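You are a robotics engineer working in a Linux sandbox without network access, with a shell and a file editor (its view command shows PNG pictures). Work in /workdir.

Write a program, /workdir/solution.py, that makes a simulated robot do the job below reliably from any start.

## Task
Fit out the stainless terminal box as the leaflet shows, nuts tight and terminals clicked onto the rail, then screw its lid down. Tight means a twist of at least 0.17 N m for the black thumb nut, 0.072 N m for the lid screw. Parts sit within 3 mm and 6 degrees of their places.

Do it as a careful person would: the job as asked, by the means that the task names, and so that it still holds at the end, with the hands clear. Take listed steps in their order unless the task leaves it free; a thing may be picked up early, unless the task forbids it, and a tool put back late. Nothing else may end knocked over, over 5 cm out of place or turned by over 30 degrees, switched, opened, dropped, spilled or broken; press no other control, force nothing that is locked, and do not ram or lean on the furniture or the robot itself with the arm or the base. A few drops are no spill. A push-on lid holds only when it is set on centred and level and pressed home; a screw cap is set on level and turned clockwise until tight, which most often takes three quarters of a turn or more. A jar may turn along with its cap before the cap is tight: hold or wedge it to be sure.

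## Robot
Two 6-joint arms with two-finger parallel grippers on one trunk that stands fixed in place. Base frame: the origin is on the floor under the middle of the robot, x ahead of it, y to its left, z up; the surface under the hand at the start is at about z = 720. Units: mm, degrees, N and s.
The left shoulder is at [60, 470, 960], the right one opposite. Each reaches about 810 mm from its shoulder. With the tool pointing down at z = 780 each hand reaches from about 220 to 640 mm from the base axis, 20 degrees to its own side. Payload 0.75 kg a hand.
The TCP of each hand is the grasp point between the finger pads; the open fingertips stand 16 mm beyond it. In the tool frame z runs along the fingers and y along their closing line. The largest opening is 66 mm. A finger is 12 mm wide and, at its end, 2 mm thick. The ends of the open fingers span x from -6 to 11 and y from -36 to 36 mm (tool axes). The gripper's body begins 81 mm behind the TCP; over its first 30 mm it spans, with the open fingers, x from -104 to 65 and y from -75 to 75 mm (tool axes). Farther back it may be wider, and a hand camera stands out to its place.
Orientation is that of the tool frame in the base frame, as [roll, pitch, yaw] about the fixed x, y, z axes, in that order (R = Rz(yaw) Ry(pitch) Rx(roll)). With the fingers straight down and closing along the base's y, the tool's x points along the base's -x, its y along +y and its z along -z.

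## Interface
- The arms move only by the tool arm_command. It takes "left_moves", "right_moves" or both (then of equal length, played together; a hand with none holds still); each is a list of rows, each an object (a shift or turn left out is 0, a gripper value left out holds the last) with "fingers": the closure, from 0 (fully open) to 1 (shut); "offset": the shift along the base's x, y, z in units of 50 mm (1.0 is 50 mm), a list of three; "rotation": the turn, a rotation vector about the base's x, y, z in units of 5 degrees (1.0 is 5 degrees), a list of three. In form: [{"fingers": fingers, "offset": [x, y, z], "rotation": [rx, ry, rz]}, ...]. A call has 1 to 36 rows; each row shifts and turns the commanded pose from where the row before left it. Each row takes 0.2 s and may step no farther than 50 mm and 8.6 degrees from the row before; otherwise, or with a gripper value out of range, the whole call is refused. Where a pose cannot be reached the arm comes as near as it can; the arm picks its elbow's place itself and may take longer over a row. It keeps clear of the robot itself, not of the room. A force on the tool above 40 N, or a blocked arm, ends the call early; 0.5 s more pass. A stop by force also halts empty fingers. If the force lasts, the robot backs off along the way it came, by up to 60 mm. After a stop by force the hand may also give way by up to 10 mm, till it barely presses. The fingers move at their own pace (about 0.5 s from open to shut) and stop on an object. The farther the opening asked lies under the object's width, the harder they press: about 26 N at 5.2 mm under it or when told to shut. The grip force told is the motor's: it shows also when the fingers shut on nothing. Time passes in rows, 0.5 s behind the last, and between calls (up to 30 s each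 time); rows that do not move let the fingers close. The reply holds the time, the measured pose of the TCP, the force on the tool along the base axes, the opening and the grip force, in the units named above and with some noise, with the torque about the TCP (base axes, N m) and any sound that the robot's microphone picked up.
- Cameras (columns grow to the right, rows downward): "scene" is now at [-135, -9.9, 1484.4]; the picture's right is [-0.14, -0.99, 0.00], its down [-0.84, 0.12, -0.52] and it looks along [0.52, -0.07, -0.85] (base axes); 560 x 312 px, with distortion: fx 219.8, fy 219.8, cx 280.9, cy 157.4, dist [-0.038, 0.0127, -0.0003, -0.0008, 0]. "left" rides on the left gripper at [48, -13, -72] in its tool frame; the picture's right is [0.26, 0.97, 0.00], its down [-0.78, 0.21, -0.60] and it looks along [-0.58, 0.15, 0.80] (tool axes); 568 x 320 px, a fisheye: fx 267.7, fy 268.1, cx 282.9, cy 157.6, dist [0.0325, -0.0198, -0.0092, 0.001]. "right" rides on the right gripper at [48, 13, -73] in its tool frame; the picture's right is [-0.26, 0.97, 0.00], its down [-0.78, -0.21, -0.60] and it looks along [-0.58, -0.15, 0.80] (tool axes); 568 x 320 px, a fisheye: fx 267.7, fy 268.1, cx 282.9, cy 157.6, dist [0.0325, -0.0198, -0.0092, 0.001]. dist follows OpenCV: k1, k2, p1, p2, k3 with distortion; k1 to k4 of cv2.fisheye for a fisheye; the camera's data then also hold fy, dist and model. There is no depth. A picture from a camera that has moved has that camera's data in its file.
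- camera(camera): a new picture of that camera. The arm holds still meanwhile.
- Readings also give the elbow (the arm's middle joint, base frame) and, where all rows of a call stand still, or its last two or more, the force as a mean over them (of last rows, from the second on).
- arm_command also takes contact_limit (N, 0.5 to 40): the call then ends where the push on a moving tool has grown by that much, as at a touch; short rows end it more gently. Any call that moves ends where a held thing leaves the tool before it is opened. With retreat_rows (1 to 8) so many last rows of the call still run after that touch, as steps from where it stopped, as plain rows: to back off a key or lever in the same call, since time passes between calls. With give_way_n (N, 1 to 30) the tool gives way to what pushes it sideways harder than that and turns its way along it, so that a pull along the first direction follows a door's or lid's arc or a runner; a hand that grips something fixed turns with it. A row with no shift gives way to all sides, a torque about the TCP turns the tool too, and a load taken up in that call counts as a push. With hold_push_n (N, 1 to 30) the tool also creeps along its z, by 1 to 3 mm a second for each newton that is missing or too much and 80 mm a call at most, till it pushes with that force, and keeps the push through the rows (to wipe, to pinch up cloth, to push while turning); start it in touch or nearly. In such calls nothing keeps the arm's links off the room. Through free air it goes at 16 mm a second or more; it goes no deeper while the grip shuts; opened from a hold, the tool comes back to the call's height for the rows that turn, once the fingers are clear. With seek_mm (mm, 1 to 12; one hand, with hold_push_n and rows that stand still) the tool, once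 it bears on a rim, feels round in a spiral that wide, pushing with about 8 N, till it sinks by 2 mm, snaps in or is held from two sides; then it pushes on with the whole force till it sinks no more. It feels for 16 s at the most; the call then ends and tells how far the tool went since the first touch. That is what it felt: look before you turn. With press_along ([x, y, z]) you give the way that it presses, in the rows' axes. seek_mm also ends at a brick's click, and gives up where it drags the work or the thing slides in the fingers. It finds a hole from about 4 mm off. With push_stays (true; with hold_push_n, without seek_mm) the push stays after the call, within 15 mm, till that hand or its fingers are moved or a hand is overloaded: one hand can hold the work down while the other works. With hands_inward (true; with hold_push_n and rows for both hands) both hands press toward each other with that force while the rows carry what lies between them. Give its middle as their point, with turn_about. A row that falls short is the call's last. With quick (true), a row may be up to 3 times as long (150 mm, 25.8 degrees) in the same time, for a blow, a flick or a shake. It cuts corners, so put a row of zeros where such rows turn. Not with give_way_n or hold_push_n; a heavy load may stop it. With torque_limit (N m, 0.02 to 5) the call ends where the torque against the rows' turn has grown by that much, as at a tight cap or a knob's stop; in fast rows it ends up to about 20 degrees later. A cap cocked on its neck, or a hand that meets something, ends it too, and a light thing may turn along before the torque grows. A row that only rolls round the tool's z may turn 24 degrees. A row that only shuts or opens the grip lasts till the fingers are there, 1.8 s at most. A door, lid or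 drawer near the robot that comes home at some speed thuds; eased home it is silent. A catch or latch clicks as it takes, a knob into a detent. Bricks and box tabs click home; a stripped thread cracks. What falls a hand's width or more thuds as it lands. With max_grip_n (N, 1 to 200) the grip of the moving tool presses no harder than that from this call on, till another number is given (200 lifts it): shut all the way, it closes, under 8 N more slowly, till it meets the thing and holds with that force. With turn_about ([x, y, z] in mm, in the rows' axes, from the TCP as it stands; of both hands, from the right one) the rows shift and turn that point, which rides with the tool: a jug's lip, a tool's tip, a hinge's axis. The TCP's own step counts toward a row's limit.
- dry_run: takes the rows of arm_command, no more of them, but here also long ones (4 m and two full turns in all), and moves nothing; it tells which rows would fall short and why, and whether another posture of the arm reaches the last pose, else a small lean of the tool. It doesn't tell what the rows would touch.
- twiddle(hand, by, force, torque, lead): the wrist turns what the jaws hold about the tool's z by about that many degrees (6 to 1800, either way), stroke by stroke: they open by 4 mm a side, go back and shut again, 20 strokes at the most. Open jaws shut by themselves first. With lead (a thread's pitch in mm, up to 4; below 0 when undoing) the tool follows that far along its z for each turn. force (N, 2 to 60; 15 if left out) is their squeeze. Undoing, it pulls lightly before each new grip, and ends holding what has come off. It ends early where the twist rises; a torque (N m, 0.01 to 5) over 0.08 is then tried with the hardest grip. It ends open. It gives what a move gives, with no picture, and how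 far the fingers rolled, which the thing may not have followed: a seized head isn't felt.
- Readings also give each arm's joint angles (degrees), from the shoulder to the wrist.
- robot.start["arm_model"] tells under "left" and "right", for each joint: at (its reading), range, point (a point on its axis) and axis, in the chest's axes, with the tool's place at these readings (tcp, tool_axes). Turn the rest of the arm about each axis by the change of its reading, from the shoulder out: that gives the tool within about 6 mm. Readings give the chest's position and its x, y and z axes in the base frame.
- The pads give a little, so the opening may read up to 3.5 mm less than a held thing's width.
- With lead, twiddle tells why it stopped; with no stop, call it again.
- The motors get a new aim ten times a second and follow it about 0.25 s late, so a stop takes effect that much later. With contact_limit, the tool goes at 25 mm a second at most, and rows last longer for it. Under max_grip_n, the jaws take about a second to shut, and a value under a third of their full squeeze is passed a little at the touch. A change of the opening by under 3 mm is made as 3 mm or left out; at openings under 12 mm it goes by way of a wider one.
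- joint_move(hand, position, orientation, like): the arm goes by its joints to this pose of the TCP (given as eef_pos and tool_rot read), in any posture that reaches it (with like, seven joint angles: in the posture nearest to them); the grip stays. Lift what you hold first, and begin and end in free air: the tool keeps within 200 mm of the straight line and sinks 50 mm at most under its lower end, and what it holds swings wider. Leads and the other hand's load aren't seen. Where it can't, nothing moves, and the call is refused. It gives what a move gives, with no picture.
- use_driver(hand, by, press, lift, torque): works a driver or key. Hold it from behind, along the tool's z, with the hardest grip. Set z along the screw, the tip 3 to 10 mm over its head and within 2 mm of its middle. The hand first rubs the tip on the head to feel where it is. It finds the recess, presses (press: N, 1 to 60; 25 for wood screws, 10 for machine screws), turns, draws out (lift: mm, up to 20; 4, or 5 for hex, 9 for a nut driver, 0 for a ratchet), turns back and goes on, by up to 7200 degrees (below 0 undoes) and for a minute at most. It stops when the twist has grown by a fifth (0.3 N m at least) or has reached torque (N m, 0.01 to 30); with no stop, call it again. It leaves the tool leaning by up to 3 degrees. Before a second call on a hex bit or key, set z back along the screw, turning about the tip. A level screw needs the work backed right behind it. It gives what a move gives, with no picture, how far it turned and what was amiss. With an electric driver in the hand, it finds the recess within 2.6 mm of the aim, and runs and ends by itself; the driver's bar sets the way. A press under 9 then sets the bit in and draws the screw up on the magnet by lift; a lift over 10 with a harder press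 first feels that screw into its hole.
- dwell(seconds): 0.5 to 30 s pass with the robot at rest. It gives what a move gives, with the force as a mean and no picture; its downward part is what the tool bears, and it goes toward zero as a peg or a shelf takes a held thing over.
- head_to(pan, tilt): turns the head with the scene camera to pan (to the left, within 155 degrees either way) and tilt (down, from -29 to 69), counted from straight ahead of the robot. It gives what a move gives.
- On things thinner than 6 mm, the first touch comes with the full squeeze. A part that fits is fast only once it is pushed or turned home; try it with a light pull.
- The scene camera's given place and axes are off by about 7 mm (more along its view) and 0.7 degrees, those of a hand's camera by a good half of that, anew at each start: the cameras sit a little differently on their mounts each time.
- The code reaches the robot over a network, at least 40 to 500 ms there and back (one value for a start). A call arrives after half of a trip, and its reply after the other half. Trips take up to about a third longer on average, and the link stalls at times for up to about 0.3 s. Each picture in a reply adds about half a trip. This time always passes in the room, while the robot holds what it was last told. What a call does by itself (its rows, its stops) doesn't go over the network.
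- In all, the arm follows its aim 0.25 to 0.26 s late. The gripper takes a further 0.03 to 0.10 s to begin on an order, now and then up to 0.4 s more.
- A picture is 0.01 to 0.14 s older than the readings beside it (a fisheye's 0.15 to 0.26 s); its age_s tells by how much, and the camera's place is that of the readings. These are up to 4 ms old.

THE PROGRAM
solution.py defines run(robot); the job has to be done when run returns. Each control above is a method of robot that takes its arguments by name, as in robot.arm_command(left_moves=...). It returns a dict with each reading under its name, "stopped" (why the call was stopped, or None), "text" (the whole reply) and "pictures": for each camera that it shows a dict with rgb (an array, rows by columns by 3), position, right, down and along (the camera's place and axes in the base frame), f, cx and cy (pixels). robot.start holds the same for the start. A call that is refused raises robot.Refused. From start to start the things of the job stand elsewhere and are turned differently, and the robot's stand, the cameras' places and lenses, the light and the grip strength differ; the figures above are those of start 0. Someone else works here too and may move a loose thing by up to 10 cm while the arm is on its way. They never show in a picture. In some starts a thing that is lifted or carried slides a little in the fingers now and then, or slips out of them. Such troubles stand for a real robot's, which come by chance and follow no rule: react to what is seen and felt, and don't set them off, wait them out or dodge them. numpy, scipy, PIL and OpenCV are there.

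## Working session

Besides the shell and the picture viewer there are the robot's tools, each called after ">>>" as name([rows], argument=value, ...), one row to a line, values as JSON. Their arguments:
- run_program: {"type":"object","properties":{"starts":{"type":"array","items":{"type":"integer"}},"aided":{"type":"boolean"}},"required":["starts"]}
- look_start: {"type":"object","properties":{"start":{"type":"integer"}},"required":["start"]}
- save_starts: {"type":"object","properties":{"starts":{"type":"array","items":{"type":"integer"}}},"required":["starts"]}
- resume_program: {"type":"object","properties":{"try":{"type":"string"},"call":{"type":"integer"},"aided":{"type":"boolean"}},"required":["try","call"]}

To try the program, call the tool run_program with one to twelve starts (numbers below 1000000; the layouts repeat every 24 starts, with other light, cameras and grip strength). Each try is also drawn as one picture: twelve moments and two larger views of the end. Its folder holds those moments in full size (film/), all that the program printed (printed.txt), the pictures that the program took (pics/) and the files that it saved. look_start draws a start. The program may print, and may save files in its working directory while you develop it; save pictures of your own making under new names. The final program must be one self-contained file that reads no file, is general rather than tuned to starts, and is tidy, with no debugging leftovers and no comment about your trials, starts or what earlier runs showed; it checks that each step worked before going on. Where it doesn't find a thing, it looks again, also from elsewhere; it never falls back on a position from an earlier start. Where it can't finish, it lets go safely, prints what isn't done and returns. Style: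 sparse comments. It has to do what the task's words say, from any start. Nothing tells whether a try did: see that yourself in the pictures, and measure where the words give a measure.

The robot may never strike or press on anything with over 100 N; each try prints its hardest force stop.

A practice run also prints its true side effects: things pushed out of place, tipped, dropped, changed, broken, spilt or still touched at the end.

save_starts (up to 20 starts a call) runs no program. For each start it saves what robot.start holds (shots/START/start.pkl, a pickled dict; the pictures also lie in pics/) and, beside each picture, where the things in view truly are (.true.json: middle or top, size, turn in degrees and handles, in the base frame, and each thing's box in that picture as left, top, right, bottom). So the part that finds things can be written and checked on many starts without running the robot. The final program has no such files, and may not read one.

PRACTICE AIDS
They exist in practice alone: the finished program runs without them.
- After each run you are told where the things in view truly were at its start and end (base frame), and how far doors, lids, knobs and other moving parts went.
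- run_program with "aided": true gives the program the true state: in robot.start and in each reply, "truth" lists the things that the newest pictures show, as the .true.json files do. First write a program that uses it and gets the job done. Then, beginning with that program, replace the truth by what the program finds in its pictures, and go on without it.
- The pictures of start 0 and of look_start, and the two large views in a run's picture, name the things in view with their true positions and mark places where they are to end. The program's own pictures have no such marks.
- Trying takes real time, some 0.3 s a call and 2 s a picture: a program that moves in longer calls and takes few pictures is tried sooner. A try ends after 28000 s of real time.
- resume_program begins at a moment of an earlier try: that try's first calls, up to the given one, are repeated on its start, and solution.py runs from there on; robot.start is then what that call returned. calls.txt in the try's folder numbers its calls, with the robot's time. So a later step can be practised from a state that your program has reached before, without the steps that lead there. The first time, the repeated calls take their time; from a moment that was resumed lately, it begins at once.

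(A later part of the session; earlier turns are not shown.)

```bash
cd /workdir && cat src/f_see.py
```

```text
# ---------------------------------------------------------------- pictures

CHROMA = {"plain": (0.39, 0.0), "green": (-0.35, -0.6), "blue": (-0.1, 0.53), "red": (1.4, -0.07), "orange": (1.03, -0.9)}


def smooth(image, sigma):
    return cv2.GaussianBlur(image.astype(np.float32), (0, 0), sigma)


def grow(mask, radius):
    return cv2.dilate(mask.astype(np.uint8), cv2.getStructuringElement(cv2.MORPH_ELLIPSE, (2 * radius + 1,) * 2)) > 0


class View:
    """A picture with the frame of its camera; screens are the (model, frame) pairs of the robot in it."""

    def __init__(self, picture, eye, screens=()):
        self.rgb, self.eye, self.screens = np.asarray(picture["rgb"]), eye, list(screens)
        self.f = np.array([picture["f"], picture.get("fy", picture["f"])])
        self.c = np.array([picture["cx"], picture["cy"]])
        self.fisheye = picture.get("model") == "fisheye"
        k = np.asarray(picture.get("dist", np.zeros(5)), float)
        self.bend = np.r_[(k[:4] if self.fisheye else k[[0, 1, 4]])[::-1], 1]
        self.size = np.array(self.rgb.shape[1::-1])
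        self.image = smooth(self.rgb, 0.6)
        self.noise = 1.5 * np.median(np.linalg.norm(np.diff(self.image[::4], axis=1), axis=2))

    def pixels(self, Q):
        """Where points of the camera's frame fall."""
        r = np.hypot(Q[..., 0], Q[..., 1]) + 1e-9
        t = np.minimum(np.arctan2(r, Q[..., 2]), 1.25 if self.fisheye else 1.05)
        t = t if self.fisheye else np.tan(t)
        return Q[..., :2] * (t * np.polyval(self.bend, t * t) / r)[..., None] * self.f + self.c

    def project(self, W):
        return self.pixels(apply(inv(self.eye.pose()), W))

    def rays(self, U):
        x = (U - self.c) / self.f
        t = d = np.linalg.norm(x, axis=-1, keepdims=True) + 1e-9
        for _ in range(5):
            t = d / np.polyval(self.bend, t * t)
        t = t if self.fisheye else np.arctan(t)
        return np.concatenate([np.sin(t) * x / d, np.cos(t)], -1) @ self.eye.pose()[:3, :3].T

    def on_level(self, U, z):
        eye, rays = self.eye.pose()[:3, 3], self.rays(U)
        return eye + rays * (z - eye[2]) / np.minimum(rays[..., 2:], -0.05)

    def inside(self, U, margin=3):
        ok = ((U > margin) & (U < self.size - 1 - margin)).all(-1)
        return ok & (np.linalg.norm((U - self.c) / self.f, axis=-1) < 1.02) if self.fisheye else ok

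    def distance(self, point):
        return np.linalg.norm(point - self.eye.pose()[:3, 3])

    def faces(self, thing):
        Q = apply(inv(self.eye.pose()), thing.middle())
        reach = thing.model.radius / np.linalg.norm(Q)
        return reach > 0.7 or (Q[2] > 0 and self.inside(self.pixels(Q), -1.2 * reach * self.f[0]) if reach < 0.2
                               else self.inside(self.project(apply(thing.pose(), thing.model.corners))).any())

    def silhouette(self, model, T, corner=(0, 0), size=None, zoom=1):
        mask = np.zeros((self.size if size is None else size)[::-1] * zoom, np.uint8)
        M = inv(self.eye.pose()) @ T
        for solid in model.solids:
            Q = apply(M, solid.points)
            if model.radius > 40:
                Q = ((Q[:, None] + Q) / 2).reshape(-1, 3)
            Q = Q[Q[:, 2] > 0]
            if len(Q) > 2:
                U = (self.pixels(Q) - corner + 0.5) * zoom - 0.5
                cv2.fillConvexPoly(mask, cv2.convexHull(np.round(U * 16).astype(np.int32)), 255, cv2.LINE_8, 4)
        return cv2.resize(mask, None, fx=1 / zoom, fy=1 / zoom, interpolation=cv2.INTER_AREA).astype(np.float32) / 255

    @cached_property
    def grid(self):
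        return np.stack(np.meshgrid(*map(np.arange, self.size)), -1).astype(np.float32)

    @cached_property
    def blind(self):
        return grow(sum((self.silhouette(m, f.pose()) for m, f in self.screens), ~self.inside(self.grid, 0)) > 0, 3)

    @cached_property
    def tones(self):
        """Log red/green, blue/green and brightness against the mat nearby, and the mat itself."""
        log = np.log(self.image + 4)
        tones = np.dstack([log[..., 0] - log[..., 1], log[..., 2] - log[..., 1], log[..., 1]])
        mat = (np.abs(tones[..., 0] + 0.44) < 0.24) & (np.abs(tones[..., 1] - 0.03) < 0.24) & (self.image[..., 1] > 45)
        mat = ~grow(~mat, 2)
        usual = np.median(tones[mat], axis=0) if mat.sum() > 200 else np.array([-0.41, 0.01, 4.9])
        small = cv2.resize(np.dstack([(tones - usual) * mat[..., None], mat]).astype(np.float32), None, fx=0.25, fy=0.25, interpolation=cv2.INTER_AREA)
        near = cv2.resize(smooth(small, 7), tuple(self.size))
        return (tones - usual - near[..., :3] / (near[..., 3:] + 0.02)).astype(np.float32), mat

    def evidence(self, colour):
        """How much each pixel looks like a part of this colour, from 0 to 1."""
        u, v, light = np.moveaxis(self.tones[0], 2, 0)
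        a, b = CHROMA.get(colour, CHROMA["plain"])
        share, off = (u * a + v * b) / (a * a + b * b), np.abs(u * b - v * a) / np.hypot(a, b)
        if colour in CHROMA:
            off, share = off / np.maximum(share, 1), np.minimum(share, 1)
        found = np.clip(2.5 * share - (0.45 if colour == "steel" else 0.75), 0, 1) * (share < 2) * np.clip(2 - off / (0.11 + 0.14 * np.hypot(a, b)), 0, 1)
        if colour in CHROMA:
            return cv2.morphologyEx(found.astype(np.float32), cv2.MORPH_CLOSE, cv2.getStructuringElement(cv2.MORPH_ELLIPSE, (11, 11)))
        return np.maximum(found, light < -1.2).astype(np.float32)

    @cached_property
    def edge_maps(self):
        """For eight directions of the normal: how clearly an edge runs through each pixel."""
        gx, gy = (cv2.Sobel(self.image, -1, *d) / 8 for d in ((1, 0), (0, 1)))
        xx, xy, yy = (gx * gx).sum(2), (gx * gy).sum(2), (gy * gy).sum(2)
        across = [np.sqrt(np.abs(xx * np.cos(a) ** 2 + xy * np.sin(2 * a) + yy * np.sin(a) ** 2)) for a in np.arange(8) * np.pi / 8]
        return np.array([np.maximum(across[i] - across[i - 4], 0) / (across[i] + 5 + self.noise) for i in range(8)], np.float32)

    def nearest_edges(self, U, normals, window):
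        """Offset and strength of the likeliest edge along each normal."""
        s = np.arange(-np.ceil(window.max()) - 1, np.ceil(window.max()) + 1.1, 0.5)
        X = U[:, None] + s[:, None] * normals[:, None]
        along = normals[:, None, ::-1] * (1, -1)
        profile = sum(cv2.remap(self.image, (X + k * along).astype(np.float32), None, cv2.INTER_CUBIC, borderMode=cv2.BORDER_REPLICATE)
                      for k in (-0.8, 0, 0.8)) / 3
        slope = np.linalg.norm(profile[:, 2:] - profile[:, :-2], axis=2)
        left, mid, right, s = slope[:, :-2], slope[:, 1:-1], slope[:, 2:], s[2:-2]
        score = np.minimum(mid, 20 + 0.1 * mid) * (mid >= left) * (mid > right) * np.exp(-(s / window[:, None]) ** 2) * (np.abs(s) <= window[:, None])
        at = np.arange(len(U)), score.argmax(1)
        fine = 0.25 * (left[at] - right[at]) / np.minimum(left[at] - 2 * mid[at] + right[at], -1e-6)
        return s[at[1]] + np.clip(fine, -0.3, 0.3), mid[at] * (score[at] > 0)


# ---------------------------------------------------------------- fitting a part's edges

def edge_points(view, model, T, screens, most=500):
    """Points of the model's edges that the camera sees, with their directions and outward senses."""
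    eye = view.eye.pose()[:3, 3]
    I = inv(T)
    own = apply(I, eye)
    limb, axis = model.limbs(own)
    P, D = np.r_[model.P, limb], np.r_[model.T, axis]
    slack = np.r_[np.full(len(model.P), 0.25), np.full(len(limb), 3.0)]
    U, normals = view_normals(view, T, P, D)
    sight = P - own
    reach = np.linalg.norm(sight, axis=1)
    k = np.flatnonzero(view.inside(U) & (np.abs((sight * D).sum(1)) < 0.96 * reach))
    k = k[model.entry(own, sight[k]) > 1 - slack[k] / reach[k]]
    k = k[np.unique(np.c_[U[k] // 2, np.arctan2(*normals[k].T) % np.pi * 2 // 1], axis=0, return_index=True)[1]]
    k = k[::len(k) // (2 * most) + 1]
    sides = [view.rays(U[k] + s * normals[k]) for s in (0.5, -0.5, 2.5, -2.5)]
    clear = np.ones(len(k), bool)
    for other, frame in screens:
        J = inv(frame.pose())
        for rays in sides[2:]:
            clear &= other.entry(apply(J, eye), rays @ J[:3, :3].T) > reach[k] - 1.5
    ahead, behind = (np.isfinite(model.entry(own, rays @ I[:3, :3].T)) for rays in sides[:2])
    outward = behind.astype(float) - ahead
    return P[k][clear], D[k][clear], outward[clear]


def view_normals(view, T, P, D):
    M = inv(view.eye.pose()) @ T
    U = view.pixels(apply(M, P))
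    return U, unit(view.pixels(apply(M, P + 0.1 * D)) - U)[:, ::-1] * (-1, 1)


def pixel_jacobian(view, T, P):
    """Pixels per nudge of the part, for each point: n x 2 x 6."""
    W = apply(T, P)
    moved = view.project(W + 0.01 * np.eye(4, 3)[:, None])
    G = np.moveaxis(moved[:3] - moved[3], 0, 2) / 0.01
    return np.concatenate([G, np.radians(np.cross((W - T[:3, 3])[:, None], G))], 2)


def rough_fits(view, T, P, D, doubt, budget=12000, keep=3):
    """The nudges, out of a grid over the doubt, that best lay the points on edges."""
    P, D = P[::len(P) // 110 + 1], D[::len(P) // 110 + 1]
    root = np.linalg.cholesky(doubt + 1e-9 * np.eye(6))
    _, size, modes = np.linalg.svd(pixel_jacobian(view, T, P).reshape(-1, 6) @ root / np.sqrt(len(P)), full_matrices=False)
    step = next(s for s in 1.5 * 1.15 ** np.arange(60) if np.prod(2 * (3.2 * size // s) + 1) < budget)
    counts = (3.2 * size // step).astype(int)
    grid = np.stack(np.meshgrid(*[np.arange(-n, n + 1) for n in counts], indexing="ij"), -1).reshape(-1, 6)
    weird = ((grid * step / size) ** 2).sum(1)
    grid, weird = grid[weird < 14], weird[weird < 14]
    nudges = (grid * step / size) @ modes @ root.T
    I = inv(view.eye.pose())
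    R = I[:3, :3] @ Rotation.from_rotvec(nudges[:, 3:], degrees=True).as_matrix() @ T[:3, :3]
    U = view.pixels((P @ np.swapaxes(R, 1, 2) + apply(I, T[:3, 3] + nudges[:, :3])[:, None]).astype(np.float32))
    U = np.clip(U.round().astype(np.int32), 0, view.size - 1)
    normals = view_normals(view, T, P, D)[1]
    facing = np.round(np.arctan2(normals[:, 1], normals[:, 0]) * 8 / np.pi).astype(int) % 8
    maps = view.edge_maps
    if step > 2.2:
        maps = np.array([cv2.dilate(m, np.ones((2 * int(step / 2.2) + 1,) * 2, np.uint8)) for m in maps])
    score = maps[facing, U[..., 1], U[..., 0]].mean(1) - 0.004 * weird
    found = []
    for _ in range(keep):
        best = score.argmax()
        if np.isfinite(score[best]):
            found.append(nudges[best])
            score[np.abs(grid - grid[best]).max(1) < 2] = -np.inf
    return found, step


class Fit:
    """A pose of a model laid on the edges of a picture, starting from T nudged by d."""

    def __init__(self, view, T, points, doubt, d=np.zeros(6), first=3.0):
        P, D, outward = points
        prior = np.zeros((7, 7))
        prior[:6, :6], prior[6, 6] = np.linalg.inv(doubt + 1e-6 * np.eye(6)), 1 / 0.2 ** 2
        x = np.r_[d, 0.0]
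        for window in [w for w in (7.0, 4.5, 3.0, 2.0) if w < first * 1.3] + [1.5, 1.5]:
            now = nudge(T, x[:6])
            U, normals = view_normals(view, now, P, D)
            offset, strength = view.nearest_edges(U, normals, np.full(len(P), window))
            J = np.c_[np.einsum("ni,nij->nj", normals, pixel_jacobian(view, now, P)), outward]
            seen = offset + J[:, :6] @ x[:6]
            trust = np.clip((strength - 1 - view.noise) / 16, 0, 1)
            for _ in range(3):
                miss = seen - J @ x
                weight = trust / (1 + (miss / (0.25 * window)) ** 2) / (0.35 * window) ** 2
                information, pull = J.T @ (J * weight[:, None]), J.T @ (weight * seen)
                x = np.linalg.solve(information + prior, pull)
        good = np.clip(3 * trust, 0, 1) * (np.abs(seen - J @ x) < 0.7)
        self.quality = np.average(good, weights=0.4 + np.abs(outward))
        self.d, self.pose, self.oddness = x[:6], nudge(T, x[:6]), x @ prior @ x
        share = information[:6, 6] / (information[6, 6] + prior[6, 6])
        self.information = information[:6, :6] - np.outer(share, information[6, :6]) + 1e-6 * np.eye(6)
        self.z = np.linalg.solve(self.information, pull[:6] - share * pull[6])


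def track(view, frame, model, screens, least=0.5, search=True, budget=12000, keep=3):
    """Corrects the belief by the model's edges and tells how well they fit; None where too little is in sight."""
    T, H = frame.pose(), frame.against(view.eye)
    doubt = H @ frame.belief.P @ H.T
    points = edge_points(view, model, T, screens)
    if len(points[0]) < 16:
        return None
    J = pixel_jacobian(view, T, points[0])
    blur = np.sqrt(np.einsum("nij,jk,nik->", J, doubt, J) / len(J))
    if blur < 1.0 or not search:
        fits = [Fit(view, T, points, doubt, first=min(3.0, 1.2 + 2 * blur))]
    else:
        nudges, step = rough_fits(view, T, *points[:2], doubt, budget, keep)
        fits = []
        for d in nudges:
            points = edge_points(view, model, nudge(T, d), screens) if blur > 2.5 else points
            if len(points[0]) >= 16:
                fits.append(Fit(view, T, points, doubt, d, step))
    fit = max(fits, key=lambda f: f.quality - 0.004 * f.oddness, default=None)
    if fit is None or fit.quality < least or fit.oddness > 30 + 200 * max(0, fit.quality - 0.65):
        return False
    sight = apply(T, model.middle) - view.eye.pose()[:3, 3]
    far = np.linalg.norm(sight)
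    noise = spread(0.05 + 0.0007 * far, 0.05 + 0.06 * far / model.radius)
    noise[:3, :3] += 0.003 ** 2 * np.outer(sight, sight)
    frame.belief.observe(H, np.linalg.solve(np.eye(6) + fit.information @ noise, fit.information), fit.z)
    return fit.quality


# ---------------------------------------------------------------- finding a part by its colour and outline

class Patch:
    """The evidence for one colour round a place in a picture."""

    def __init__(self, view, evidence, hidden, centre, half):
        self.view, self.size, self.corner = view, np.array([2 * half + 1] * 2), np.round(centre).astype(int) - half
        move = np.array([[1, 0, -self.corner[0]], [0, 1, -self.corner[1]]], np.float32)
        self.open = cv2.warpAffine((~hidden).astype(np.float32), move, tuple(self.size))
        self.evidence = cv2.warpAffine(evidence, move, tuple(self.size)) * self.open

    def match(self, model, T, slide=0):
        """How well the silhouette fits, at the best of small shifts, and that shift."""
        shape = self.view.silhouette(model, T, self.corner + slide, self.size - 2 * slide, 3 if self.size[0] < 90 else 1)
        area = shape.sum() + 1e-6
        rim = grow(shape > 0.3, int(2 + np.sqrt(area) / 9)) - shape
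        if slide:
            hit, spill, seen = (cv2.matchTemplate(a, b, cv2.TM_CCORR) for a, b in ((self.evidence, shape), (self.evidence, rim), (self.open, shape)))
        else:
            hit, spill, seen = (np.atleast_2d((a * b).sum()) for a, b in ((self.evidence, shape), (self.evidence, rim), (self.open, shape)))
        score = hit / (np.maximum(seen, 0.75 * area) + np.maximum(spill, 0) + 0.1 * (area - seen))
        at = np.unravel_index(score.argmax(), score.shape)
        return score[at], np.array(at[::-1]) - slide


def recognise(view, kind, evidence, hidden, centre, area, level=TABLE):
    """Score and pose of the resting part that best explains the blob at a pixel."""
    model = kind.model
    span = model.radius * view.f[0] / view.distance(view.on_level(centre, level + model.middle[2])) * (1.15 if view.fisheye else 1.4)
    slide = int(3 + 0.35 * span)
    patch = Patch(view, evidence, hidden, centre, int(1.15 * span) + slide + 3)
    tried = []
    for n, rest in enumerate(kind.rests):
        z = level + apply(rest, model.middle)[2]
        place = view.on_level(centre, z)
        upright = abs(rest[2, 2]) > 0.99
        yaws = np.arange(0, 360 / len(kind.twins) if upright else 360, 12 if model.radius < 40 else 5)[:1 if upright and kind.twins is ANY_TURN else None]
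        for yaw in yaws:
            T = shift(place[0], place[1], level) @ spin(z=yaw) @ rest
            if yaw == 0 and area < 0.3 * view.silhouette(model, T, patch.corner, patch.size).sum():
                break
            score, moved = patch.match(model, T, slide)
            tried.append((score - 0.04 * min(n, 1), shift(*view.on_level(centre + moved, z) - place) @ T))
            if yaw == 60 and max(t[0] for t in tried[-6:]) < 0.35 and kind.model.radius < 40:
                break
    best = (0.0, None)
    for score, T in sorted(tried, key=lambda t: -t[0])[:4]:
        points = edge_points(view, model, T, view.screens)
        if score > 0.45 and len(points[0]) >= 12:
            fit = Fit(view, T, points, spread(4, 4, 0.3, 0.3, 0.3, 8))
            better = patch.match(model, fit.pose)[0]
            total = (0.6 * max(better, score - 0.03) + 0.4 * fit.quality) - 0.03 * (abs(abs(T[2, 2]) - abs(kind.rests[0][2, 2])) > 0.5)
            if fit.quality > 0.7 * kind.clarity:
                best = max(best, (total, fit.pose if better > score - 0.08 else T), key=lambda b: b[0])
    return best


def blobs(evidence, hidden, least):
    """Middle and area of each patch of evidence, the largest first."""
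    mask = cv2.morphologyEx(((evidence > 0.5) & ~hidden).astype(np.uint8), cv2.MORPH_CLOSE, np.ones((3, 3), np.uint8))
    _, labels, stats, middles = cv2.connectedComponentsWithStats(mask)
    order = [i for i in np.argsort(-stats[:, 4]) if i and stats[i, 4] >= least]
    return [(middles[i], labels == i) for i in order[:25]]
```

```bash
cd /workdir && cat src/g_scene.py
```

```text
# ---------------------------------------------------------------- the bench and all that is on it

class Bench:
    """What is known of the work: keeps the things' poses up with the pictures."""

    def __init__(self, robot):
        self.robot, self.belief = robot, Belief()
        self.world = Frame(self.belief)
        self.arms = [Arm(robot, self.belief, self.world, side) for side in ("right", "left")]

        def make(kind, colour, count=1):
            return [Thing(self.belief, kind, colour) for _ in range(count)]

        (self.box,), (self.leaflet,) = make(BOX, "steel"), make(LEAFLET, "pale")
        (self.plate,), (self.rail,), (self.lid,) = make(PLATE, "orange"), make(RAIL, "steel"), make(LID, "steel")
        (self.strip,), (self.stand,) = make(STRIP, "pale"), make(STAND, "pale")
        self.terminals = [Thing(self.belief, TERMINAL, colour) for colour in ROW]
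        self.nuts, self.entries, self.screws = make(NUT, "black", 2), make(ENTRY, "black", 2), make(SCREW, "steel", 7)
        self.fixtures = [self.box, self.leaflet, self.stand, self.strip]
        self.parts = [self.plate, self.lid, self.rail] + self.terminals + self.entries + self.nuts + self.screws
        self.things = self.fixtures + self.parts
        self.hints = []

    def known(self):
        return [t for t in self.things if t.parent is not None]

    def screens(self, view, thing):
        return view.screens + [(t.model, t) for t in self.known() if t is not thing and view.faces(t)]

    def snap(self, arm):
        view = View(arm.picture(), arm.camera, [(finger_model(round(arm.width, 1)), arm.tool)])
        view.q, view.arm = arm.q, arm
        return view

    def look(self, arm, first=(), find=False):
        """Takes a picture with a hand's camera; tells for each thing in sight whether it was where expected."""
        return self.study(self.snap(arm), first, find)

    def check_fingers(self, view):
        fingers, tool = view.screens[0]
        if view.arm.held is None and view.arm.width > 25:
            track(view, tool, fingers, [], 0.6)

    def study(self, view, first, find):
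        self.view = view
        self.check_fingers(view)
        things = [t for t in self.known() if t is not self.leaflet and not (t.fitted and t.kind in (NUT, SCREW)) and view.faces(t)
                  and view.distance(t.middle()) < 420 + t.model.radius]
        seen = {}
        for thing in sorted(things, key=lambda t: (first.index(t) if t in first else len(first), view.distance(t.middle()) / t.model.radius))[:None if find else 8]:
            seen[thing] = self.follow(view, thing, thing in first and find)
        if find or any(t.parent is None for t in seen):
            self.discover(view)
        return seen

    def follow(self, view, thing, closely):
        """Tracks a thing; a loose one that does not look as it should is forgotten."""
        screens = self.screens(view, thing)
        if thing in (self.strip, self.stand):
            thing.loosen(spread(0.7, 0.7, 0.2, 0, 0, 0.3))
        if thing.parent is not self.world or thing in self.fixtures:
            return track(view, thing, thing.model, screens, 0.36 if thing.colour in ("steel", "black") else 0.55)
        for slack, least in ((0.1, 0.55), (5, 0.45))[closely:]:
            doubt = spread(slack, slack, 0, 0, 0, min(12, 40 * slack / thing.model.radius))
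            thing.loosen(doubt)
            quality = track(view, thing, thing.model, screens, least, keep=5)
            if quality:
                break
            thing.loosen(-doubt)
        clarity = thing.kind.clarity
        if (quality or 0) < 0.8 * clarity:
            likeness = self.likeness(view, thing)
            if closely and quality is False or likeness is not None and likeness + (quality or 0.45 * clarity) < 1.33 * clarity:
                thing.forget()
                return False
        if quality:
            self.inspect(view, thing)
        return quality

    def hidden(self, view, but=None):
        masks = [view.silhouette(t.model, t.pose()) for t in self.known() if t is not but and view.faces(t)]
        return view.blind | grow(sum(masks, np.zeros(view.blind.shape)) > 0, 2)

    def likeness(self, view, thing):
        """How well the thing's colour fills its silhouette and no more; None where much of it is hidden."""
        shape, shown = view.silhouette(thing.model, thing.pose()) > 0.5, ~self.hidden(view, thing)
        if (shape & shown).sum() < max(25, 0.6 * shape.sum()) or not view.inside(view.project(thing.middle())):
            return None
        evidence, rim = view.evidence(thing.colour) * shown, grow(shape, int(2 + np.sqrt(shape.sum()) / 9)) & ~shape
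        return evidence[shape].sum() / ((shape & shown).sum() + evidence[rim].sum()) + 0.15 * (thing.colour == "steel")

    def shade(self, view, model, T):
        shape = ~grow(view.silhouette(model, T) < 0.5, 1) & ~view.blind
        return np.percentile(view.tones[0][..., 2][shape], 65) if shape.any() else 0.0

    def inspect(self, view, thing):
        """Gathers what the outline does not tell: grey or white, and which end is which."""
        if thing.colour in ("grey", "white"):
            thing.shades.append(self.shade(view, thing.model, thing.pose()))
        if thing.kind.spot:
            point, channel = thing.kind.spot
            U = view.project(apply(thing.pose(), [point, apply(spin(z=180), point)]))
            if view.inside(U).all() and not view.blind[tuple(U.round().astype(int).T[::-1])].any():
                here, there = (cv2.getRectSubPix(view.tones[0][..., channel].copy(), (3, 3), tuple(u)).min() for u in U)
                thing.votes += (there - here) * 300 / view.distance(thing.middle())
                if thing.votes < 0:
                    thing.local, thing.votes = thing.local @ spin(z=180), -thing.votes

    def off_bench(self, view):
        """The pixels outside the mat's outline, and those that show the robot's trunk."""
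        mat = np.zeros(view.blind.shape, np.uint8)
        if view.tones[1].any():
            cv2.fillConvexPoly(mat, cv2.convexHull(cv2.findNonZero(view.tones[1].astype(np.uint8))), 1)
        rays = view.rays(view.grid[::4, ::4])
        trunk = np.isfinite(TRUNK.entry(view.eye.pose()[:3, 3], rays.reshape(-1, 3))).reshape(rays.shape[:2])
        return (mat == 0) | (cv2.resize(trunk.astype(np.uint8), tuple(view.size)) > 0)

    def discover(self, view, among=None, reach=520):
        """Looks for the things whose place is unknown."""
        beyond = self.off_bench(view)
        hidden = beyond | self.hidden(view)
        for colours in (["orange"], ["green"], ["blue"], ["red"], ["steel", "black", "grey", "white"]):
            evidence = {c: view.evidence(c) for c in colours}
            for _ in range(2):
                before, strange = hidden, []
                for centre, blob in blobs(evidence[colours[0]], hidden, 14):
                    missing = [t for t in among or self.parts if t.parent is None and t.colour in colours]
                    place = view.on_level(centre, TABLE + 5)
                    if missing and view.distance(place) < reach and (blob & ~hidden).sum() > 0.6 * blob.sum():
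                        if self.name_blob(view, missing, evidence, hidden, centre, blob):
                            hidden = beyond | self.hidden(view)
                        elif (grow(blob, 1) & hidden).sum() < 0.3 * blob.sum():
                            strange.append((colours, place, blob.sum() * (view.distance(place) / view.f[0]) ** 2))
                if hidden is before:
                    break
            self.hints += strange

    def suspects(self, thing):
        """Places where something like this thing showed without being made out, the likeliest first."""
        area = np.prod(np.sort(np.ptp(thing.model.corners, axis=0))[1:])
        places = np.array([p for colours, p, size in self.hints if thing.colour in colours and 0.12 * area < size < 2.5 * area]).reshape(-1, 3)
        for other in self.known():
            places = places[other.model.depth(apply(inv(other.pose()), places)) > 14]
        places, found = places[on_bench(self.box.pose(), places, -10)], []
        while len(places) and len(found) < 5:
            near = np.linalg.norm(places - places[:, None], axis=2) < 15 + thing.model.radius
            found.append(places[near[near.sum(1).argmax()]].mean(0))
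            places = places[~near[near.sum(1).argmax()]]
        return found

    def name_blob(self, view, missing, evidence, hidden, centre, blob):
        light = np.percentile(view.tones[0][..., 2][blob], 60)
        scale = view.f[0] / view.distance(view.on_level(centre, TABLE))
        best = (0.0, None, None)
        for kind, colour in {t.kind: t.colour for t in missing}.items():
            size = blob.sum() / (kind.model.radius * scale) ** 2
            if size < 0.12 or size > 7 or (light > -0.05 if colour == "black" else light < -0.55 and colour in ("grey", "white")):
                continue
            if kind is SCREW and (grow(blob, 1) & hidden).sum() > 0.08 * blob.sum():
                continue
            seeds = [centre]
            if size > 2.6 and kind.model.radius < 40 or not blob[tuple(centre.round().astype(int)[::-1])]:
                seeds.append(np.array(cv2.minMaxLoc(cv2.distanceTransform(blob.astype(np.uint8), cv2.DIST_L2, 3))[3], float))
            for seed in seeds:
                score, T = recognise(view, kind, evidence[colour], hidden, seed, blob.sum())
                best = max(best, (score + 0.25 * (1 - kind.clarity), T, kind), key=lambda b: b[0])
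        score, T, kind = best
        if score < 0.72:
            return False
        white = kind is TERMINAL and self.shade(view, kind.model, T) > 0.5
        place = apply(T, kind.model.middle)
        self.settle(view, min((t for t in missing if t.kind is kind), key=lambda t: (
            (t.colour == "white") != white, 130 if t.last_seen is None else np.linalg.norm(t.last_seen - place))), T)
        return True

    def settle(self, view, thing, T):
        """Enters a thing that rests on the table about at T."""
        thing.reset(view.eye, inv(view.eye.pose()) @ T, spread(0, 0))
        thing.attach(self.world, spread(4, 4, 20, 5, 5, 5))
        thing.pin(thing.local, 1e3, 1e3, 0.15, 0.2, 0.2, 1e3)
        thing.shades = []
        if track(view, thing, thing.model, self.screens(view, thing), 0.4, search=thing.model.radius > 40):
            self.inspect(view, thing)

    def overview(self, picture, widen=1.0):
        """Finds the large things in a picture from the head: the box, its neighbours, then the loose ones."""
        view = View(picture, Frame(self.belief, self.world, camera_pose(picture), spread(5, 0.6)))
        blank = View({**picture, "rgb": cv2.morphologyEx(view.rgb, cv2.MORPH_CLOSE, np.ones((13, 13), np.uint8))}, view.eye)
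        areas = [(self.box, (480, 0), -90, (55, 60, 3)), (self.leaflet, (220, 0), 0, (28, 45, 6)),
                 (self.strip, (80, -265), -90, (10, 10, 2)), (self.stand, (0, -385), 0, (10, 10, 2))]
        for thing, place, yaw, size in areas:
            if thing.parent is None and (thing is self.box or self.box.parent):
                x, y = np.add(place, 0 if thing is self.box else self.box.pose()[:2, 3])
                a, b, c = np.multiply(size, widen)
                thing.reset(self.world, shift(x, y, TABLE) @ spin(z=yaw), spread(a, b, 0.1, 0.05, 0.05, c))
                if not track(blank if thing is self.leaflet else view, thing, thing.model, self.screens(view, thing), 0.35, budget=40000):
                    thing.forget()
                elif thing in (self.strip, self.stand):
                    thing.loosen(spread(6, 6, 0, 0, 0, 2))
        self.discover(view, self.parts[:3], 2000)
        return view
```

```bash
cd /workdir && cat src/h_plan.py
```

```text
# ---------------------------------------------------------------- room for the hand

def lattice(x0, x1, y0, y1, z0, z1, step=22):
    """Points on the surface of a block."""
    lines = [np.linspace(a, b, int(np.ceil((b - a) / step)) + 1) for a, b in ((x0, x1), (y0, y1), (z0, z1))]
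    P = np.stack(np.meshgrid(*lines), -1).reshape(-1, 3)
    return P[((P == (x0, y0, z0)) | (P == (x1, y1, z1))).any(1)]


def hand_points():
    """Points of the shut hand, how each moves as it opens, and its class: tip, finger or body."""
    (blade, _), (root, _) = finger_solids()
    rings = [(1 - f) * blade[:4] + f * blade[4:8] for f in (0, 0.1, 0.2, 0.32, 0.45, 0.6, 0.8, 1)]
    rings = [np.r_[r, (r[[0, 2]] + r[[1, 3]]) / 2] for r in rings]
    finger = np.concatenate(rings + [root[4:], (root[:4] + root[[4, 10, 11, 5]]) / 2])
    grade = (np.arange(len(finger)) >= 30).astype(int)
    body = np.concatenate([lattice(-28, 16, -75, 75, -98, -76), lattice(38, 66, -28, 28, -92, -62, 30),
                           lattice(-113, -65, -21, 21, -140, -95, 24), lattice(-62, 30, -30, 30, -190, -100, 46)])
    return (np.r_[finger, finger * (1, -1, 1), body], np.repeat([0.5, -0.5, 0], [len(finger), len(finger), len(body)]),
            np.r_[grade, grade, np.full(len(body), 2)])


def bench_top(box, step, margin):
    """A grid of points on the bench, to which the box is bolted."""
    x, y = np.meshgrid(np.arange(BENCH[0] + margin, BENCH[1] - margin, step), np.arange(BENCH[2] + margin, BENCH[3] - margin, step))
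    return apply(box, np.c_[x.ravel(), y.ravel(), 0 * x.ravel()])


def on_bench(box, P, margin):
    x, y, _ = np.moveaxis(apply(inv(box), P), -1, 0)
    return (x > BENCH[0] + margin) & (x < BENCH[1] - margin) & (y > BENCH[2] + margin) & (y < BENCH[3] - margin)


class Terrain:
    """Heights of all that stands on the bench, widened by several margins."""

    CORNER, SIZE, RADII = np.array([-60, -850]), np.array([1000, 1600]), (2, 5, 10, 18, 30, 55)
    POINTS, SLIDE, CLASS = hand_points()
    # for tips, fingers and body: which widening, and how far above it
    TIGHT, ROOMY, WIDE = ((0, 1, 2), (-1, 1, 5)), ((1, 2, 3), (-1, 4, 14)), ((3, 3, 4), (18, 18, 22))

    def __init__(self, things, box):
        self.box = box.pose()
        shapes = [(apply(t.pose(), s.points), t.kind.margin) for t in things for s in t.model.solids]
        self.maps = np.zeros((len(self.RADII), *self.SIZE), np.uint8)
        for P, margin in sorted(shapes + [(s.points, 0) for s in TRUNK.solids], key=lambda s: s[0][:, 2].max()):
            outline = cv2.convexHull((P[:, :2] - self.CORNER)[:, ::-1].round().astype(np.int32))
            top = int(np.clip(P[:, 2].max() - TABLE + 0.5, 0, 255))
            for heights, radius in zip(self.maps, self.RADII):
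                cv2.fillConvexPoly(heights, outline, top)
                cv2.polylines(heights, [outline], True, top, 2 * (radius + margin))

    def above(self, P, level):
        cell = np.clip((P[..., :2] - self.CORNER + 0.5).astype(np.int32), 0, self.SIZE - 1)
        return P[..., 2] - TABLE - self.maps[level, cell[..., 0], cell[..., 1]]

    def free(self, arm, q, opening, *margins):
        """For each set of margins, which postures leave the hand and forearm that much room."""
        T = arm.poses(q).astype(np.float32)
        P = self.POINTS.astype(np.float32) @ np.swapaxes(T[:, :3, :3], 1, 2) + T[:, None, :3, 3]
        P += (np.reshape(opening, (-1, 1)) * self.SLIDE).astype(np.float32)[..., None] * T[:, None, :3, 1]
        joints = chain(q + arm.joints.offset)[2]
        forearm = apply(arm.base.pose(), np.linspace(joints[:, 2], joints[:, 3], 8, axis=1))
        clear = ((self.above(forearm, 4) > 45) & (self.above(forearm, 5) > 18)).all(1)
        return [clear & (self.above(P, np.take(levels, self.CLASS)) > np.take(heights, self.CLASS)).all(1) for levels, heights in margins]

    def passable(self, arm, path, margins):
        path = np.asarray(path)
        if not np.isfinite(path).all() or not self.free(arm, path, max(arm.width, arm.opening), margins)[0].all():
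            return False
        if arm.held is None or margins is self.TIGHT:
            return True
        T = arm.poses(path) @ arm.held.local
        P = np.r_[arm.held.model.corners, arm.held.model.P[::4]]
        return (self.above(P @ np.swapaxes(T[:, :3, :3], 1, 2) + T[:, None, :3, 3], margins[0][1]) > margins[1][1] + 2).all()

    def rate(self, arm, tools, opening, lean_cost=0.7, roll=0.2):
        """How awkward each tool pose is for the arm; inf where it cannot be taken."""
        shape, tools = tools.shape[:-2], tools.reshape(-1, 4, 4)
        cost = np.full(len(tools), np.inf)
        k = np.flatnonzero((np.abs(tools[:, 2, 1]) < roll) & (tools[:, 2, 2] < -0.5))
        q = arm.solve(tools[k])
        ok = within_range(q)
        k, q = k[ok], q[ok]
        tight, roomy = self.free(arm, q, np.broadcast_to(opening, shape).ravel()[k], self.TIGHT, self.ROOMY)
        lean = np.degrees(np.arccos(np.minimum(-tools[k, 2, 2], 1))) / 30
        cost[k] = np.where(tight, 3.0 * ~roomy + strain(q) + lean_cost * lean ** 2 * np.where(tools[k, 2, 0] < 0, 1.6, 1), np.inf)
        return cost.reshape(shape)

    def spots(self, kind, count=9, apart=65):
        """Free places on the table, spread out, where a part may be set down."""
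        room = ndimage.distance_transform_edt(self.maps[0, ::5, ::5] == 0) * 5
        least = np.sort(np.ptp(kind.model.corners, axis=0))[1] / 2 + 14
        P = bench_top(self.box, 10, 50)[:, :2].astype(int)
        P = P[(P[:, 0] > 230) & (P[:, 0] < 620)]
        room = room[tuple(((P - self.CORNER) // 5).T)]
        worth = np.where(room > least, np.minimum(room - least, 50) - 0.12 * np.abs(P[:, 1]) - 0.1 * np.abs(P[:, 0] - 300), -np.inf)
        found = []
        while len(found) < count and np.isfinite(worth.max()):
            found.append(P[worth.argmax()])
            worth[np.linalg.norm(P - found[-1], axis=1) < apart] = -np.inf
        return found

    def vacant(self, kind, poses, level):
        """Which poses put a part on the bench and clear of all else."""
        P = np.r_[kind.model.corners, kind.model.P[::3]] @ np.swapaxes(poses[:, :3, :3], 1, 2) + poses[:, None, :3, 3]
        return ((self.above(P * (1, 1, 0), level) == -TABLE) & on_bench(self.box, P, -15)).all(1)

    def stages(self, kind, *spacing):
        """Poses in which the part could wait on the table."""
        poses = np.array([shift(x, y, TABLE) @ spin(z=yaw) @ rest for x, y in self.spots(kind, *spacing)
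                          for rest in kind.rests[:2 if kind is TERMINAL else 1]
                          for yaw in range(0, 360, 15 if kind.mass > 0.05 else 30)]).reshape(-1, 4, 4)
        return poses[self.vacant(kind, poses, 2)]


def strain(q):
    """Grows as a posture nears the joints' limits, a straight elbow or a straight wrist."""
    low, high = JOINT_LOW + (10, 10, 16, 25, 14, 25), JOINT_HIGH - (10, 8, 10, 25, 8, 25)
    return (np.maximum(low - q, 0) + np.maximum(q - high, 0)) @ (0.1, 0.2, 0.13, 0.08, 0.12, 0.08)


def downward(yaw, roll, lean):
    """Orientations of the tool, reckoned from straight down."""
    return Rotation.from_euler("ZXY", np.c_[yaw, roll, lean], degrees=True).as_matrix() @ turn((0, 180, 0))


def tools_at(places, R, point=TIP):
    """Tool poses with these orientations that put a point of the tool at these places."""
    T = np.tile(np.eye(4), (len(R), 1, 1))
    T[:, :3, :3], T[:, :3, 3] = R, places - (R @ np.asarray(point)[..., None])[..., 0]
    return T


def eased(a, b, pace=1.0):
    """Joint path from a to b, one posture for each row."""
    T = forward(np.linspace(a, b, 5))
    length = sum(np.linalg.norm(gap(v, u).reshape(2, 3), axis=1) for u, v in zip(T, T[1:]))
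    n = int((length / (40, 7)).max() / pace) + 2
    speed = np.minimum(np.minimum(np.arange(n), np.arange(n)[::-1]) * 0.6 + 0.4, 1)
    return a + np.outer(np.cumsum(speed) / speed.sum(), b - a)


def ladder(arm, q, drift=0 * EZ):
    """Postures that lift the hand from q, as straight as the arm's reach lets it."""
    rungs, T = [q], arm.poses(q)
    for height in (20, 45, 75, 110, 150, 200, 260):
        U = pose(height * EZ + min(height, 150) * drift) @ T
        wrist = U[:3, 3] - HAND * U[:3, 2] - arm.base.pose()[:3, 3]
        U[:2, 3] -= unit(wrist[:2]) * max(0, np.hypot(*wrist[:2]) - np.sqrt(max(601 ** 2 - wrist[2] ** 2, 0)))
        r = arm.solve(U)
        rungs.append(r if within_range(r, 4) and np.abs(r - rungs[-1]).max() < 35 else rungs[-1] - (0, 5, 0, 0, 0, 0))
    return rungs + [np.r_[q[0], arm.home[1:5], q[5]]]


def exits(terrain, arm, q, drift, margins):
    """The ways up from a posture that end with so much room."""
    rungs, ways = ladder(arm, q, drift), []
    for i, rung in enumerate(rungs):
        if i > (1 if drift.any() else 2) and not terrain.passable(arm, np.linspace(rungs[i - 1], rung, 6)[1:], Terrain.TIGHT):
            break
        if terrain.passable(arm, [rung], margins):
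            ways.append(rungs[:i + 1])
    return ways


def route(terrain, arm, goal):
    """A joint path that rises, crosses over everything with room to spare and comes down."""
    slants = [turn((0, 0, a)) @ EX * slope for slope in (0.35, 0.9) for a in range(0, 360, 45)]
    for drifts, margins in product(([0 * EZ], [0 * EZ] + slants), (Terrain.WIDE, Terrain.ROOMY)):
        ends = [[way for drift in drifts for way in exits(terrain, arm, q, drift, margins)] for q in (arm.q, goal)]
        pairs = sorted(product(*ends), key=lambda pair: sum((len(way) - 1) ** 1.5 for way in pair))
        for up, down in pairs[::len(pairs) // 200 + 1]:
            if terrain.passable(arm, np.r_[[up[-1]], eased(up[-1], down[-1], 0.3)], margins):
                return climb(up) + list(eased(up[-1], down[-1], 0.7 if arm.load > 0.1 else 1)) + climb(down[::-1])
    raise Trouble("no free way for the arm")


def climb(rungs):
    return [q for a, b in zip(rungs, rungs[1:]) for q in np.linspace(a, b, 3)[1:]]


# ---------------------------------------------------------------- which hand takes a part, how, and where to

REGRASP = 5.0


class Move:
    """One carry: the arm, its grasp, the twin under which the part is taken, and where it goes."""

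    def __init__(self, cost, arm, grasp, twin, place, final):
        self.cost, self.arm, self.grasp, self.twin, self.place, self.final = cost, arm, grasp, twin, place, final


def rating(terrain, arms, poses, grasps, lean_cost=0.7, spare=11):
    """Cost of holding a part in each pose (rows) with each arm and grasp (columns)."""
    tools, opening = np.array([g.tool for g in grasps]), np.array([min(g.opening, g.width + spare) for g in grasps])
    extra = np.array([g.cost / 2 for g in grasps])
    return np.concatenate([terrain.rate(a, poses[:, None] @ tools, opening, lean_cost) + extra for a in arms], 1).astype(np.float32)


def endings(terrain, arms, kind, goals, spare=11):
    """Cost of fitting a part in each goal pose, with each arm and grasp."""
    ends = rating(terrain, arms, np.array(goals), kind.grasps, 2.5, spare)
    ends[:, np.tile([not g.final for g in kind.grasps], len(arms))] = np.inf
    return ends


def plan(terrain, arms, thing, ends, grasps=None):
    """The first of the cheapest series of carries that brings a part to one of the endings."""
    kind, grasps, here = thing.kind, grasps or thing.kind.grasps, thing.pose()
    starts = rating(terrain, arms, here @ np.array(kind.twins), grasps)
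    starts += min(thing.failures, 3) * np.random.default_rng(thing.failures).uniform(0, 2, starts.shape[1])
    total, stages = starts.min(0) + ends, None
    for enough, spacing in ((REGRASP, (9, 65)), (np.inf, (40, 25))):
        if total.min() < enough or not np.isfinite(starts.min()):
            break
        stages = terrain.stages(kind, *spacing)
        held = rating(terrain, arms, stages, grasps)
        left = (held + ends.min(0)).min(1, initial=np.inf) + REGRASP
        for _ in range(2):
            left = np.minimum(left, (held + (held + left[:, None]).min(0, initial=np.inf)).min(1, initial=np.inf) + REGRASP)
        left += np.linalg.norm(stages[:, :2, 3] - here[:2, 3], axis=1) / 400
        total = np.r_[starts.min(0) + ends, starts.min(0) + held + left[:, None]]
    place, column = np.unravel_index(total.argmin(), total.shape)
    final = place < len(ends)
    return Move(total[place, column], arms[column // len(grasps)], grasps[column % len(grasps)], kind.twins[starts[:, column].argmin()],
                place if final else stages[place - len(ends)], final)


def graspable(terrain, arms, kind, T):
    return rating(terrain, arms, T @ np.array(kind.twins), kind.grasps).min()


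def body_pinches(thing, random, n):
    """Pinches round a part's middle: the tool with and without its roll, the part's pose once held, widths, openings, costs."""
    here, middle = thing.pose(), thing.middle()
    corners = apply(here, thing.model.corners) - middle
    height = np.ptp(corners[:, 2])
    yaw, roll, lean, aside, level = (random.uniform(-1, 1, (n, 5)) * (180, 30 * (height > 20), 55, 0.3, 0.15)).T
    line = downward(yaw, 0 * roll, lean)[:, :, 1]
    width = 2 * np.abs(line @ corners.T).max(1)
    skew = np.degrees(np.arccos(np.minimum(np.abs(line @ np.hstack([(here @ t)[:3, :3] for t in thing.kind.twins])).max(1), 1)))
    tips = middle + np.outer(level * height, EZ) + np.cross(line, EZ) * thing.model.radius * aside[:, None]
    cost = np.where(width < 60, skew / 5 + np.abs(roll) / 8 + 8 * np.abs(aside) + 5 * level, np.inf)
    return [tools_at(tips, downward(yaw, r, lean)) for r in (roll, 0 * roll)], np.tile(here, (n, 1, 1)), width, np.minimum(width + 11, 65), cost


def head_pinches(screw, random, n):
    """The same for a lying screw, whose head is pinched right on the table and turns square as the fingers shut."""
    here = screw.pose()
    head = np.r_[apply(here, 2 * EZ)[:2], TABLE + 0.3]
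    skew, roll, lean = (random.uniform(-1, 1, (n, 3)) * (50, 30, 56)).T
    yaw = heading(here[:3, 2]) + skew + 180 * random.integers(2, size=n)
    opening = 6 + 2 * np.maximum(4.5, 7 * np.tan(np.radians(np.abs(skew))) + 2 / np.cos(np.radians(skew)))
    tools = []
    for R in (downward(yaw, roll, lean), downward(yaw, 0 * roll, lean)):
        corner = TIP - 5 * np.outer(np.clip(3 * R[:, 2, 0], -1, 1), EX)
        tools.append(tools_at(head + np.outer((opening / 2 + 1) * np.abs(R[:, 2, 1]) + 1.7 * (np.abs(lean) < 20) * np.abs(R[:, 2, 0]), EZ), R, corner))
    return tools, tools_at(head, rotations(2, skew), head) @ here, np.full(n, 8), opening, np.abs(skew) / 10 + np.abs(roll) / 4


def plan_skew(terrain, arms, thing, random, n=12000):
    """A pinch from any side, good enough to carry a small part into the open."""
    (approaches, tools), held, width, opening, cost = (head_pinches if thing.kind is SCREW else body_pinches)(thing, random, n)
    here, middle = thing.pose(), thing.middle()
    stages = np.array([shift(*p) @ spin(z=a) @ shift(*-middle[:2]) @ here for p in terrain.spots(thing.kind) for a in range(0, 360, 30)])
    best = Move(np.inf, *[None] * 5)
    for arm in arms if len(stages) else ():
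        start = cost + terrain.rate(arm, approaches, opening, roll=0.6)
        k = np.argsort(start)[:40]
        grasps = [Grasp(inv(held[i]) @ tools[i], width[i], 0, False, inv(here) @ approaches[i], opening[i]) for i in k]
        total = start[k] + rating(terrain, [arm], stages, grasps) + np.arange(len(stages))[:, None] // 12 / 3
        place, column = np.unravel_index(total.argmin(), total.shape)
        best = min(best, Move(total.min(), arm, grasps[column], np.eye(4), stages[place], False), key=lambda m: m.cost)
    return best


def plan_sweeps(terrain, later, arms, thing):
    """Ways along the table by which a terminal on end can push a small part to where it is later easy to take."""
    here, middle, sweeps = thing.pose(), thing.middle() * (1, 1, 0), []
    for angle, length in product(range(0, 360, 10), (45, 80, 120, 170)):
        way = turn((0, 0, angle)) @ EX * length
        behind = 11 - ((apply(here, thing.model.corners) - middle) @ unit(way)).min()
        starts = [pose(middle + TABLE * EZ) @ spin(z=angle) @ shift(x=-behind) @ spin(z=a) @ TERMINAL.rests[3] for a in (0, 180)]
        if all(terrain.vacant(kind, np.array([pose(way * f) @ T for f in np.linspace(0, 1, length // 6)]), 0).all()
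               for kind, T in ((TERMINAL, starts[0]), (thing.kind, here))):
            ends = [pose(middle + way * (1 - 8 / length)) @ spin(z=a) @ pose(-middle) @ here for a in ((0, 90, 180, 270) if thing.kind is SCREW else (0,))]
            worth = np.mean([min(25, graspable(later, arms, thing.kind, T)) for T in ends])
            sweeps += [(worth + length / 50, T, way) for T in starts if worth < 20]
    return sorted(sweeps, key=lambda s: s[0])[:60]


def plan_drag(terrain, arms, thing, random, n=100000):
    """Cost, arm, tool pose and way with which the shut fingers, pressing on a part, slide it to a better place."""
    here, middle, kind = thing.pose(), thing.middle(), thing.kind
    ways = np.array([turn((0, 0, a)) @ EX * length for length in (35, 70, 110) for a in range(0, 360, 15)])
    ways = ways[[terrain.vacant(kind, np.array([pose(way * f) @ here for f in np.linspace(0.2, 1, 9)]), 0).all() for way in ways]]
    value = [min(20, graspable(terrain, arms, kind, pose(way) @ here)) + np.linalg.norm(way) / 60
             + min(np.linalg.norm(middle + way - a.shoulder) for a in arms) / 30
             - terrain.above((middle + way) * (1, 1, 0), 5) / 15 for way in ways]
    spot = middle + random.uniform(-1, 1, (n, 3)) * (1, 1, 0) * 0.6 * thing.model.radius
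    sky = apply(inv(here), middle + 1e5 * EZ)
    tops = [1e5 * (1 - np.minimum(thing.model.entry(sky, apply(inv(here), spot + d) - sky), 2)) for d in 5 * np.r_[np.eye(2, 3), -np.eye(2, 3)]]
    flat = (np.ptp(tops, axis=0) < 1) & (tops[0] > -1e3)
    spot = (spot + np.outer(tops[0], EZ))[flat]
    if not len(spot):
        return np.inf, None, None, None
    R = downward(*(random.uniform(-1, 1, (len(spot), 3)) * (180, 40, 55)).T)
    tools = tools_at(spot, R, TIP - 5 * np.outer(np.sign(R[:, 2, 0]), EX))
    best = (np.inf, None, None, None)
    for arm in arms:
        start = terrain.rate(arm, tools, 0, roll=1) + 4 * np.linalg.norm((spot - middle)[:, :2], axis=1) / thing.model.radius
        k = np.argsort(start)[:150]
        for i in np.argsort(value)[:20]:
            total = value[i] + start[k] + np.max([terrain.rate(arm, pose(ways[i] * f) @ tools[k], 0, roll=1) for f in (0.25, 0.5, 0.75, 1)], 0) / 2
            best = min(best, (total.min(), arm, tools[k[total.argmin()]], ways[i]), key=lambda b: b[0])
    return best


def free_stage(terrain, arm, thing):
    """The handiest place on the table for the part that the arm holds."""
    stages = terrain.stages(thing.kind)
    if not arm.grasp.square:
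        stages = np.array([shift(*p, TABLE) @ spin(z=yaw) @ thing.kind.resting(thing.kind.nearest_rest(thing.pose())[:3, :3])
                           for p in terrain.spots(thing.kind) for yaw in range(0, 360, 30)]).reshape(-1, 4, 4)
    stages = (stages[:, None] @ np.array(thing.kind.twins)).reshape(-1, 4, 4)
    cost = rating(terrain, [arm], stages, [arm.grasp])[:, 0] + np.linalg.norm(stages[:, :2, 3] - thing.middle()[:2], axis=1) / 400
    if not np.isfinite(cost).any():
        raise Trouble(f"no room for the {thing}")
    return stages[cost.argmin()]


def best_stroke(terrain, arms, T, grasps, opening):
    """Cost, arm, grasp and the first and last yaw of the best clockwise stroke about the upright axis of T."""
    frames, options = np.array([T @ spin(z=-3 * i) for i in range(120)]), []
    for arm in arms:
        for grasp in grasps:
            tools = frames @ grasp.tool
            cost, q = terrain.rate(arm, tools, opening), arm.solve(tools)
            cost[~(np.abs(q - np.roll(q, 1, 0)).max(1) < 11)] = np.inf
            for n in (60, 48, 40, 32, 24, 20, 16, 12, 10, 8, 6, 5, 4):
                mean = np.lib.stride_tricks.sliding_window_view(np.r_[cost, cost[:n]], n + 1).mean(1) / 2 + 50 / n + grasp.cost
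                options.append((mean.min(), arm, grasp, -3 * mean.argmin(), -3 * (mean.argmin() + n)))
    return min(options, key=lambda o: o[0])
```

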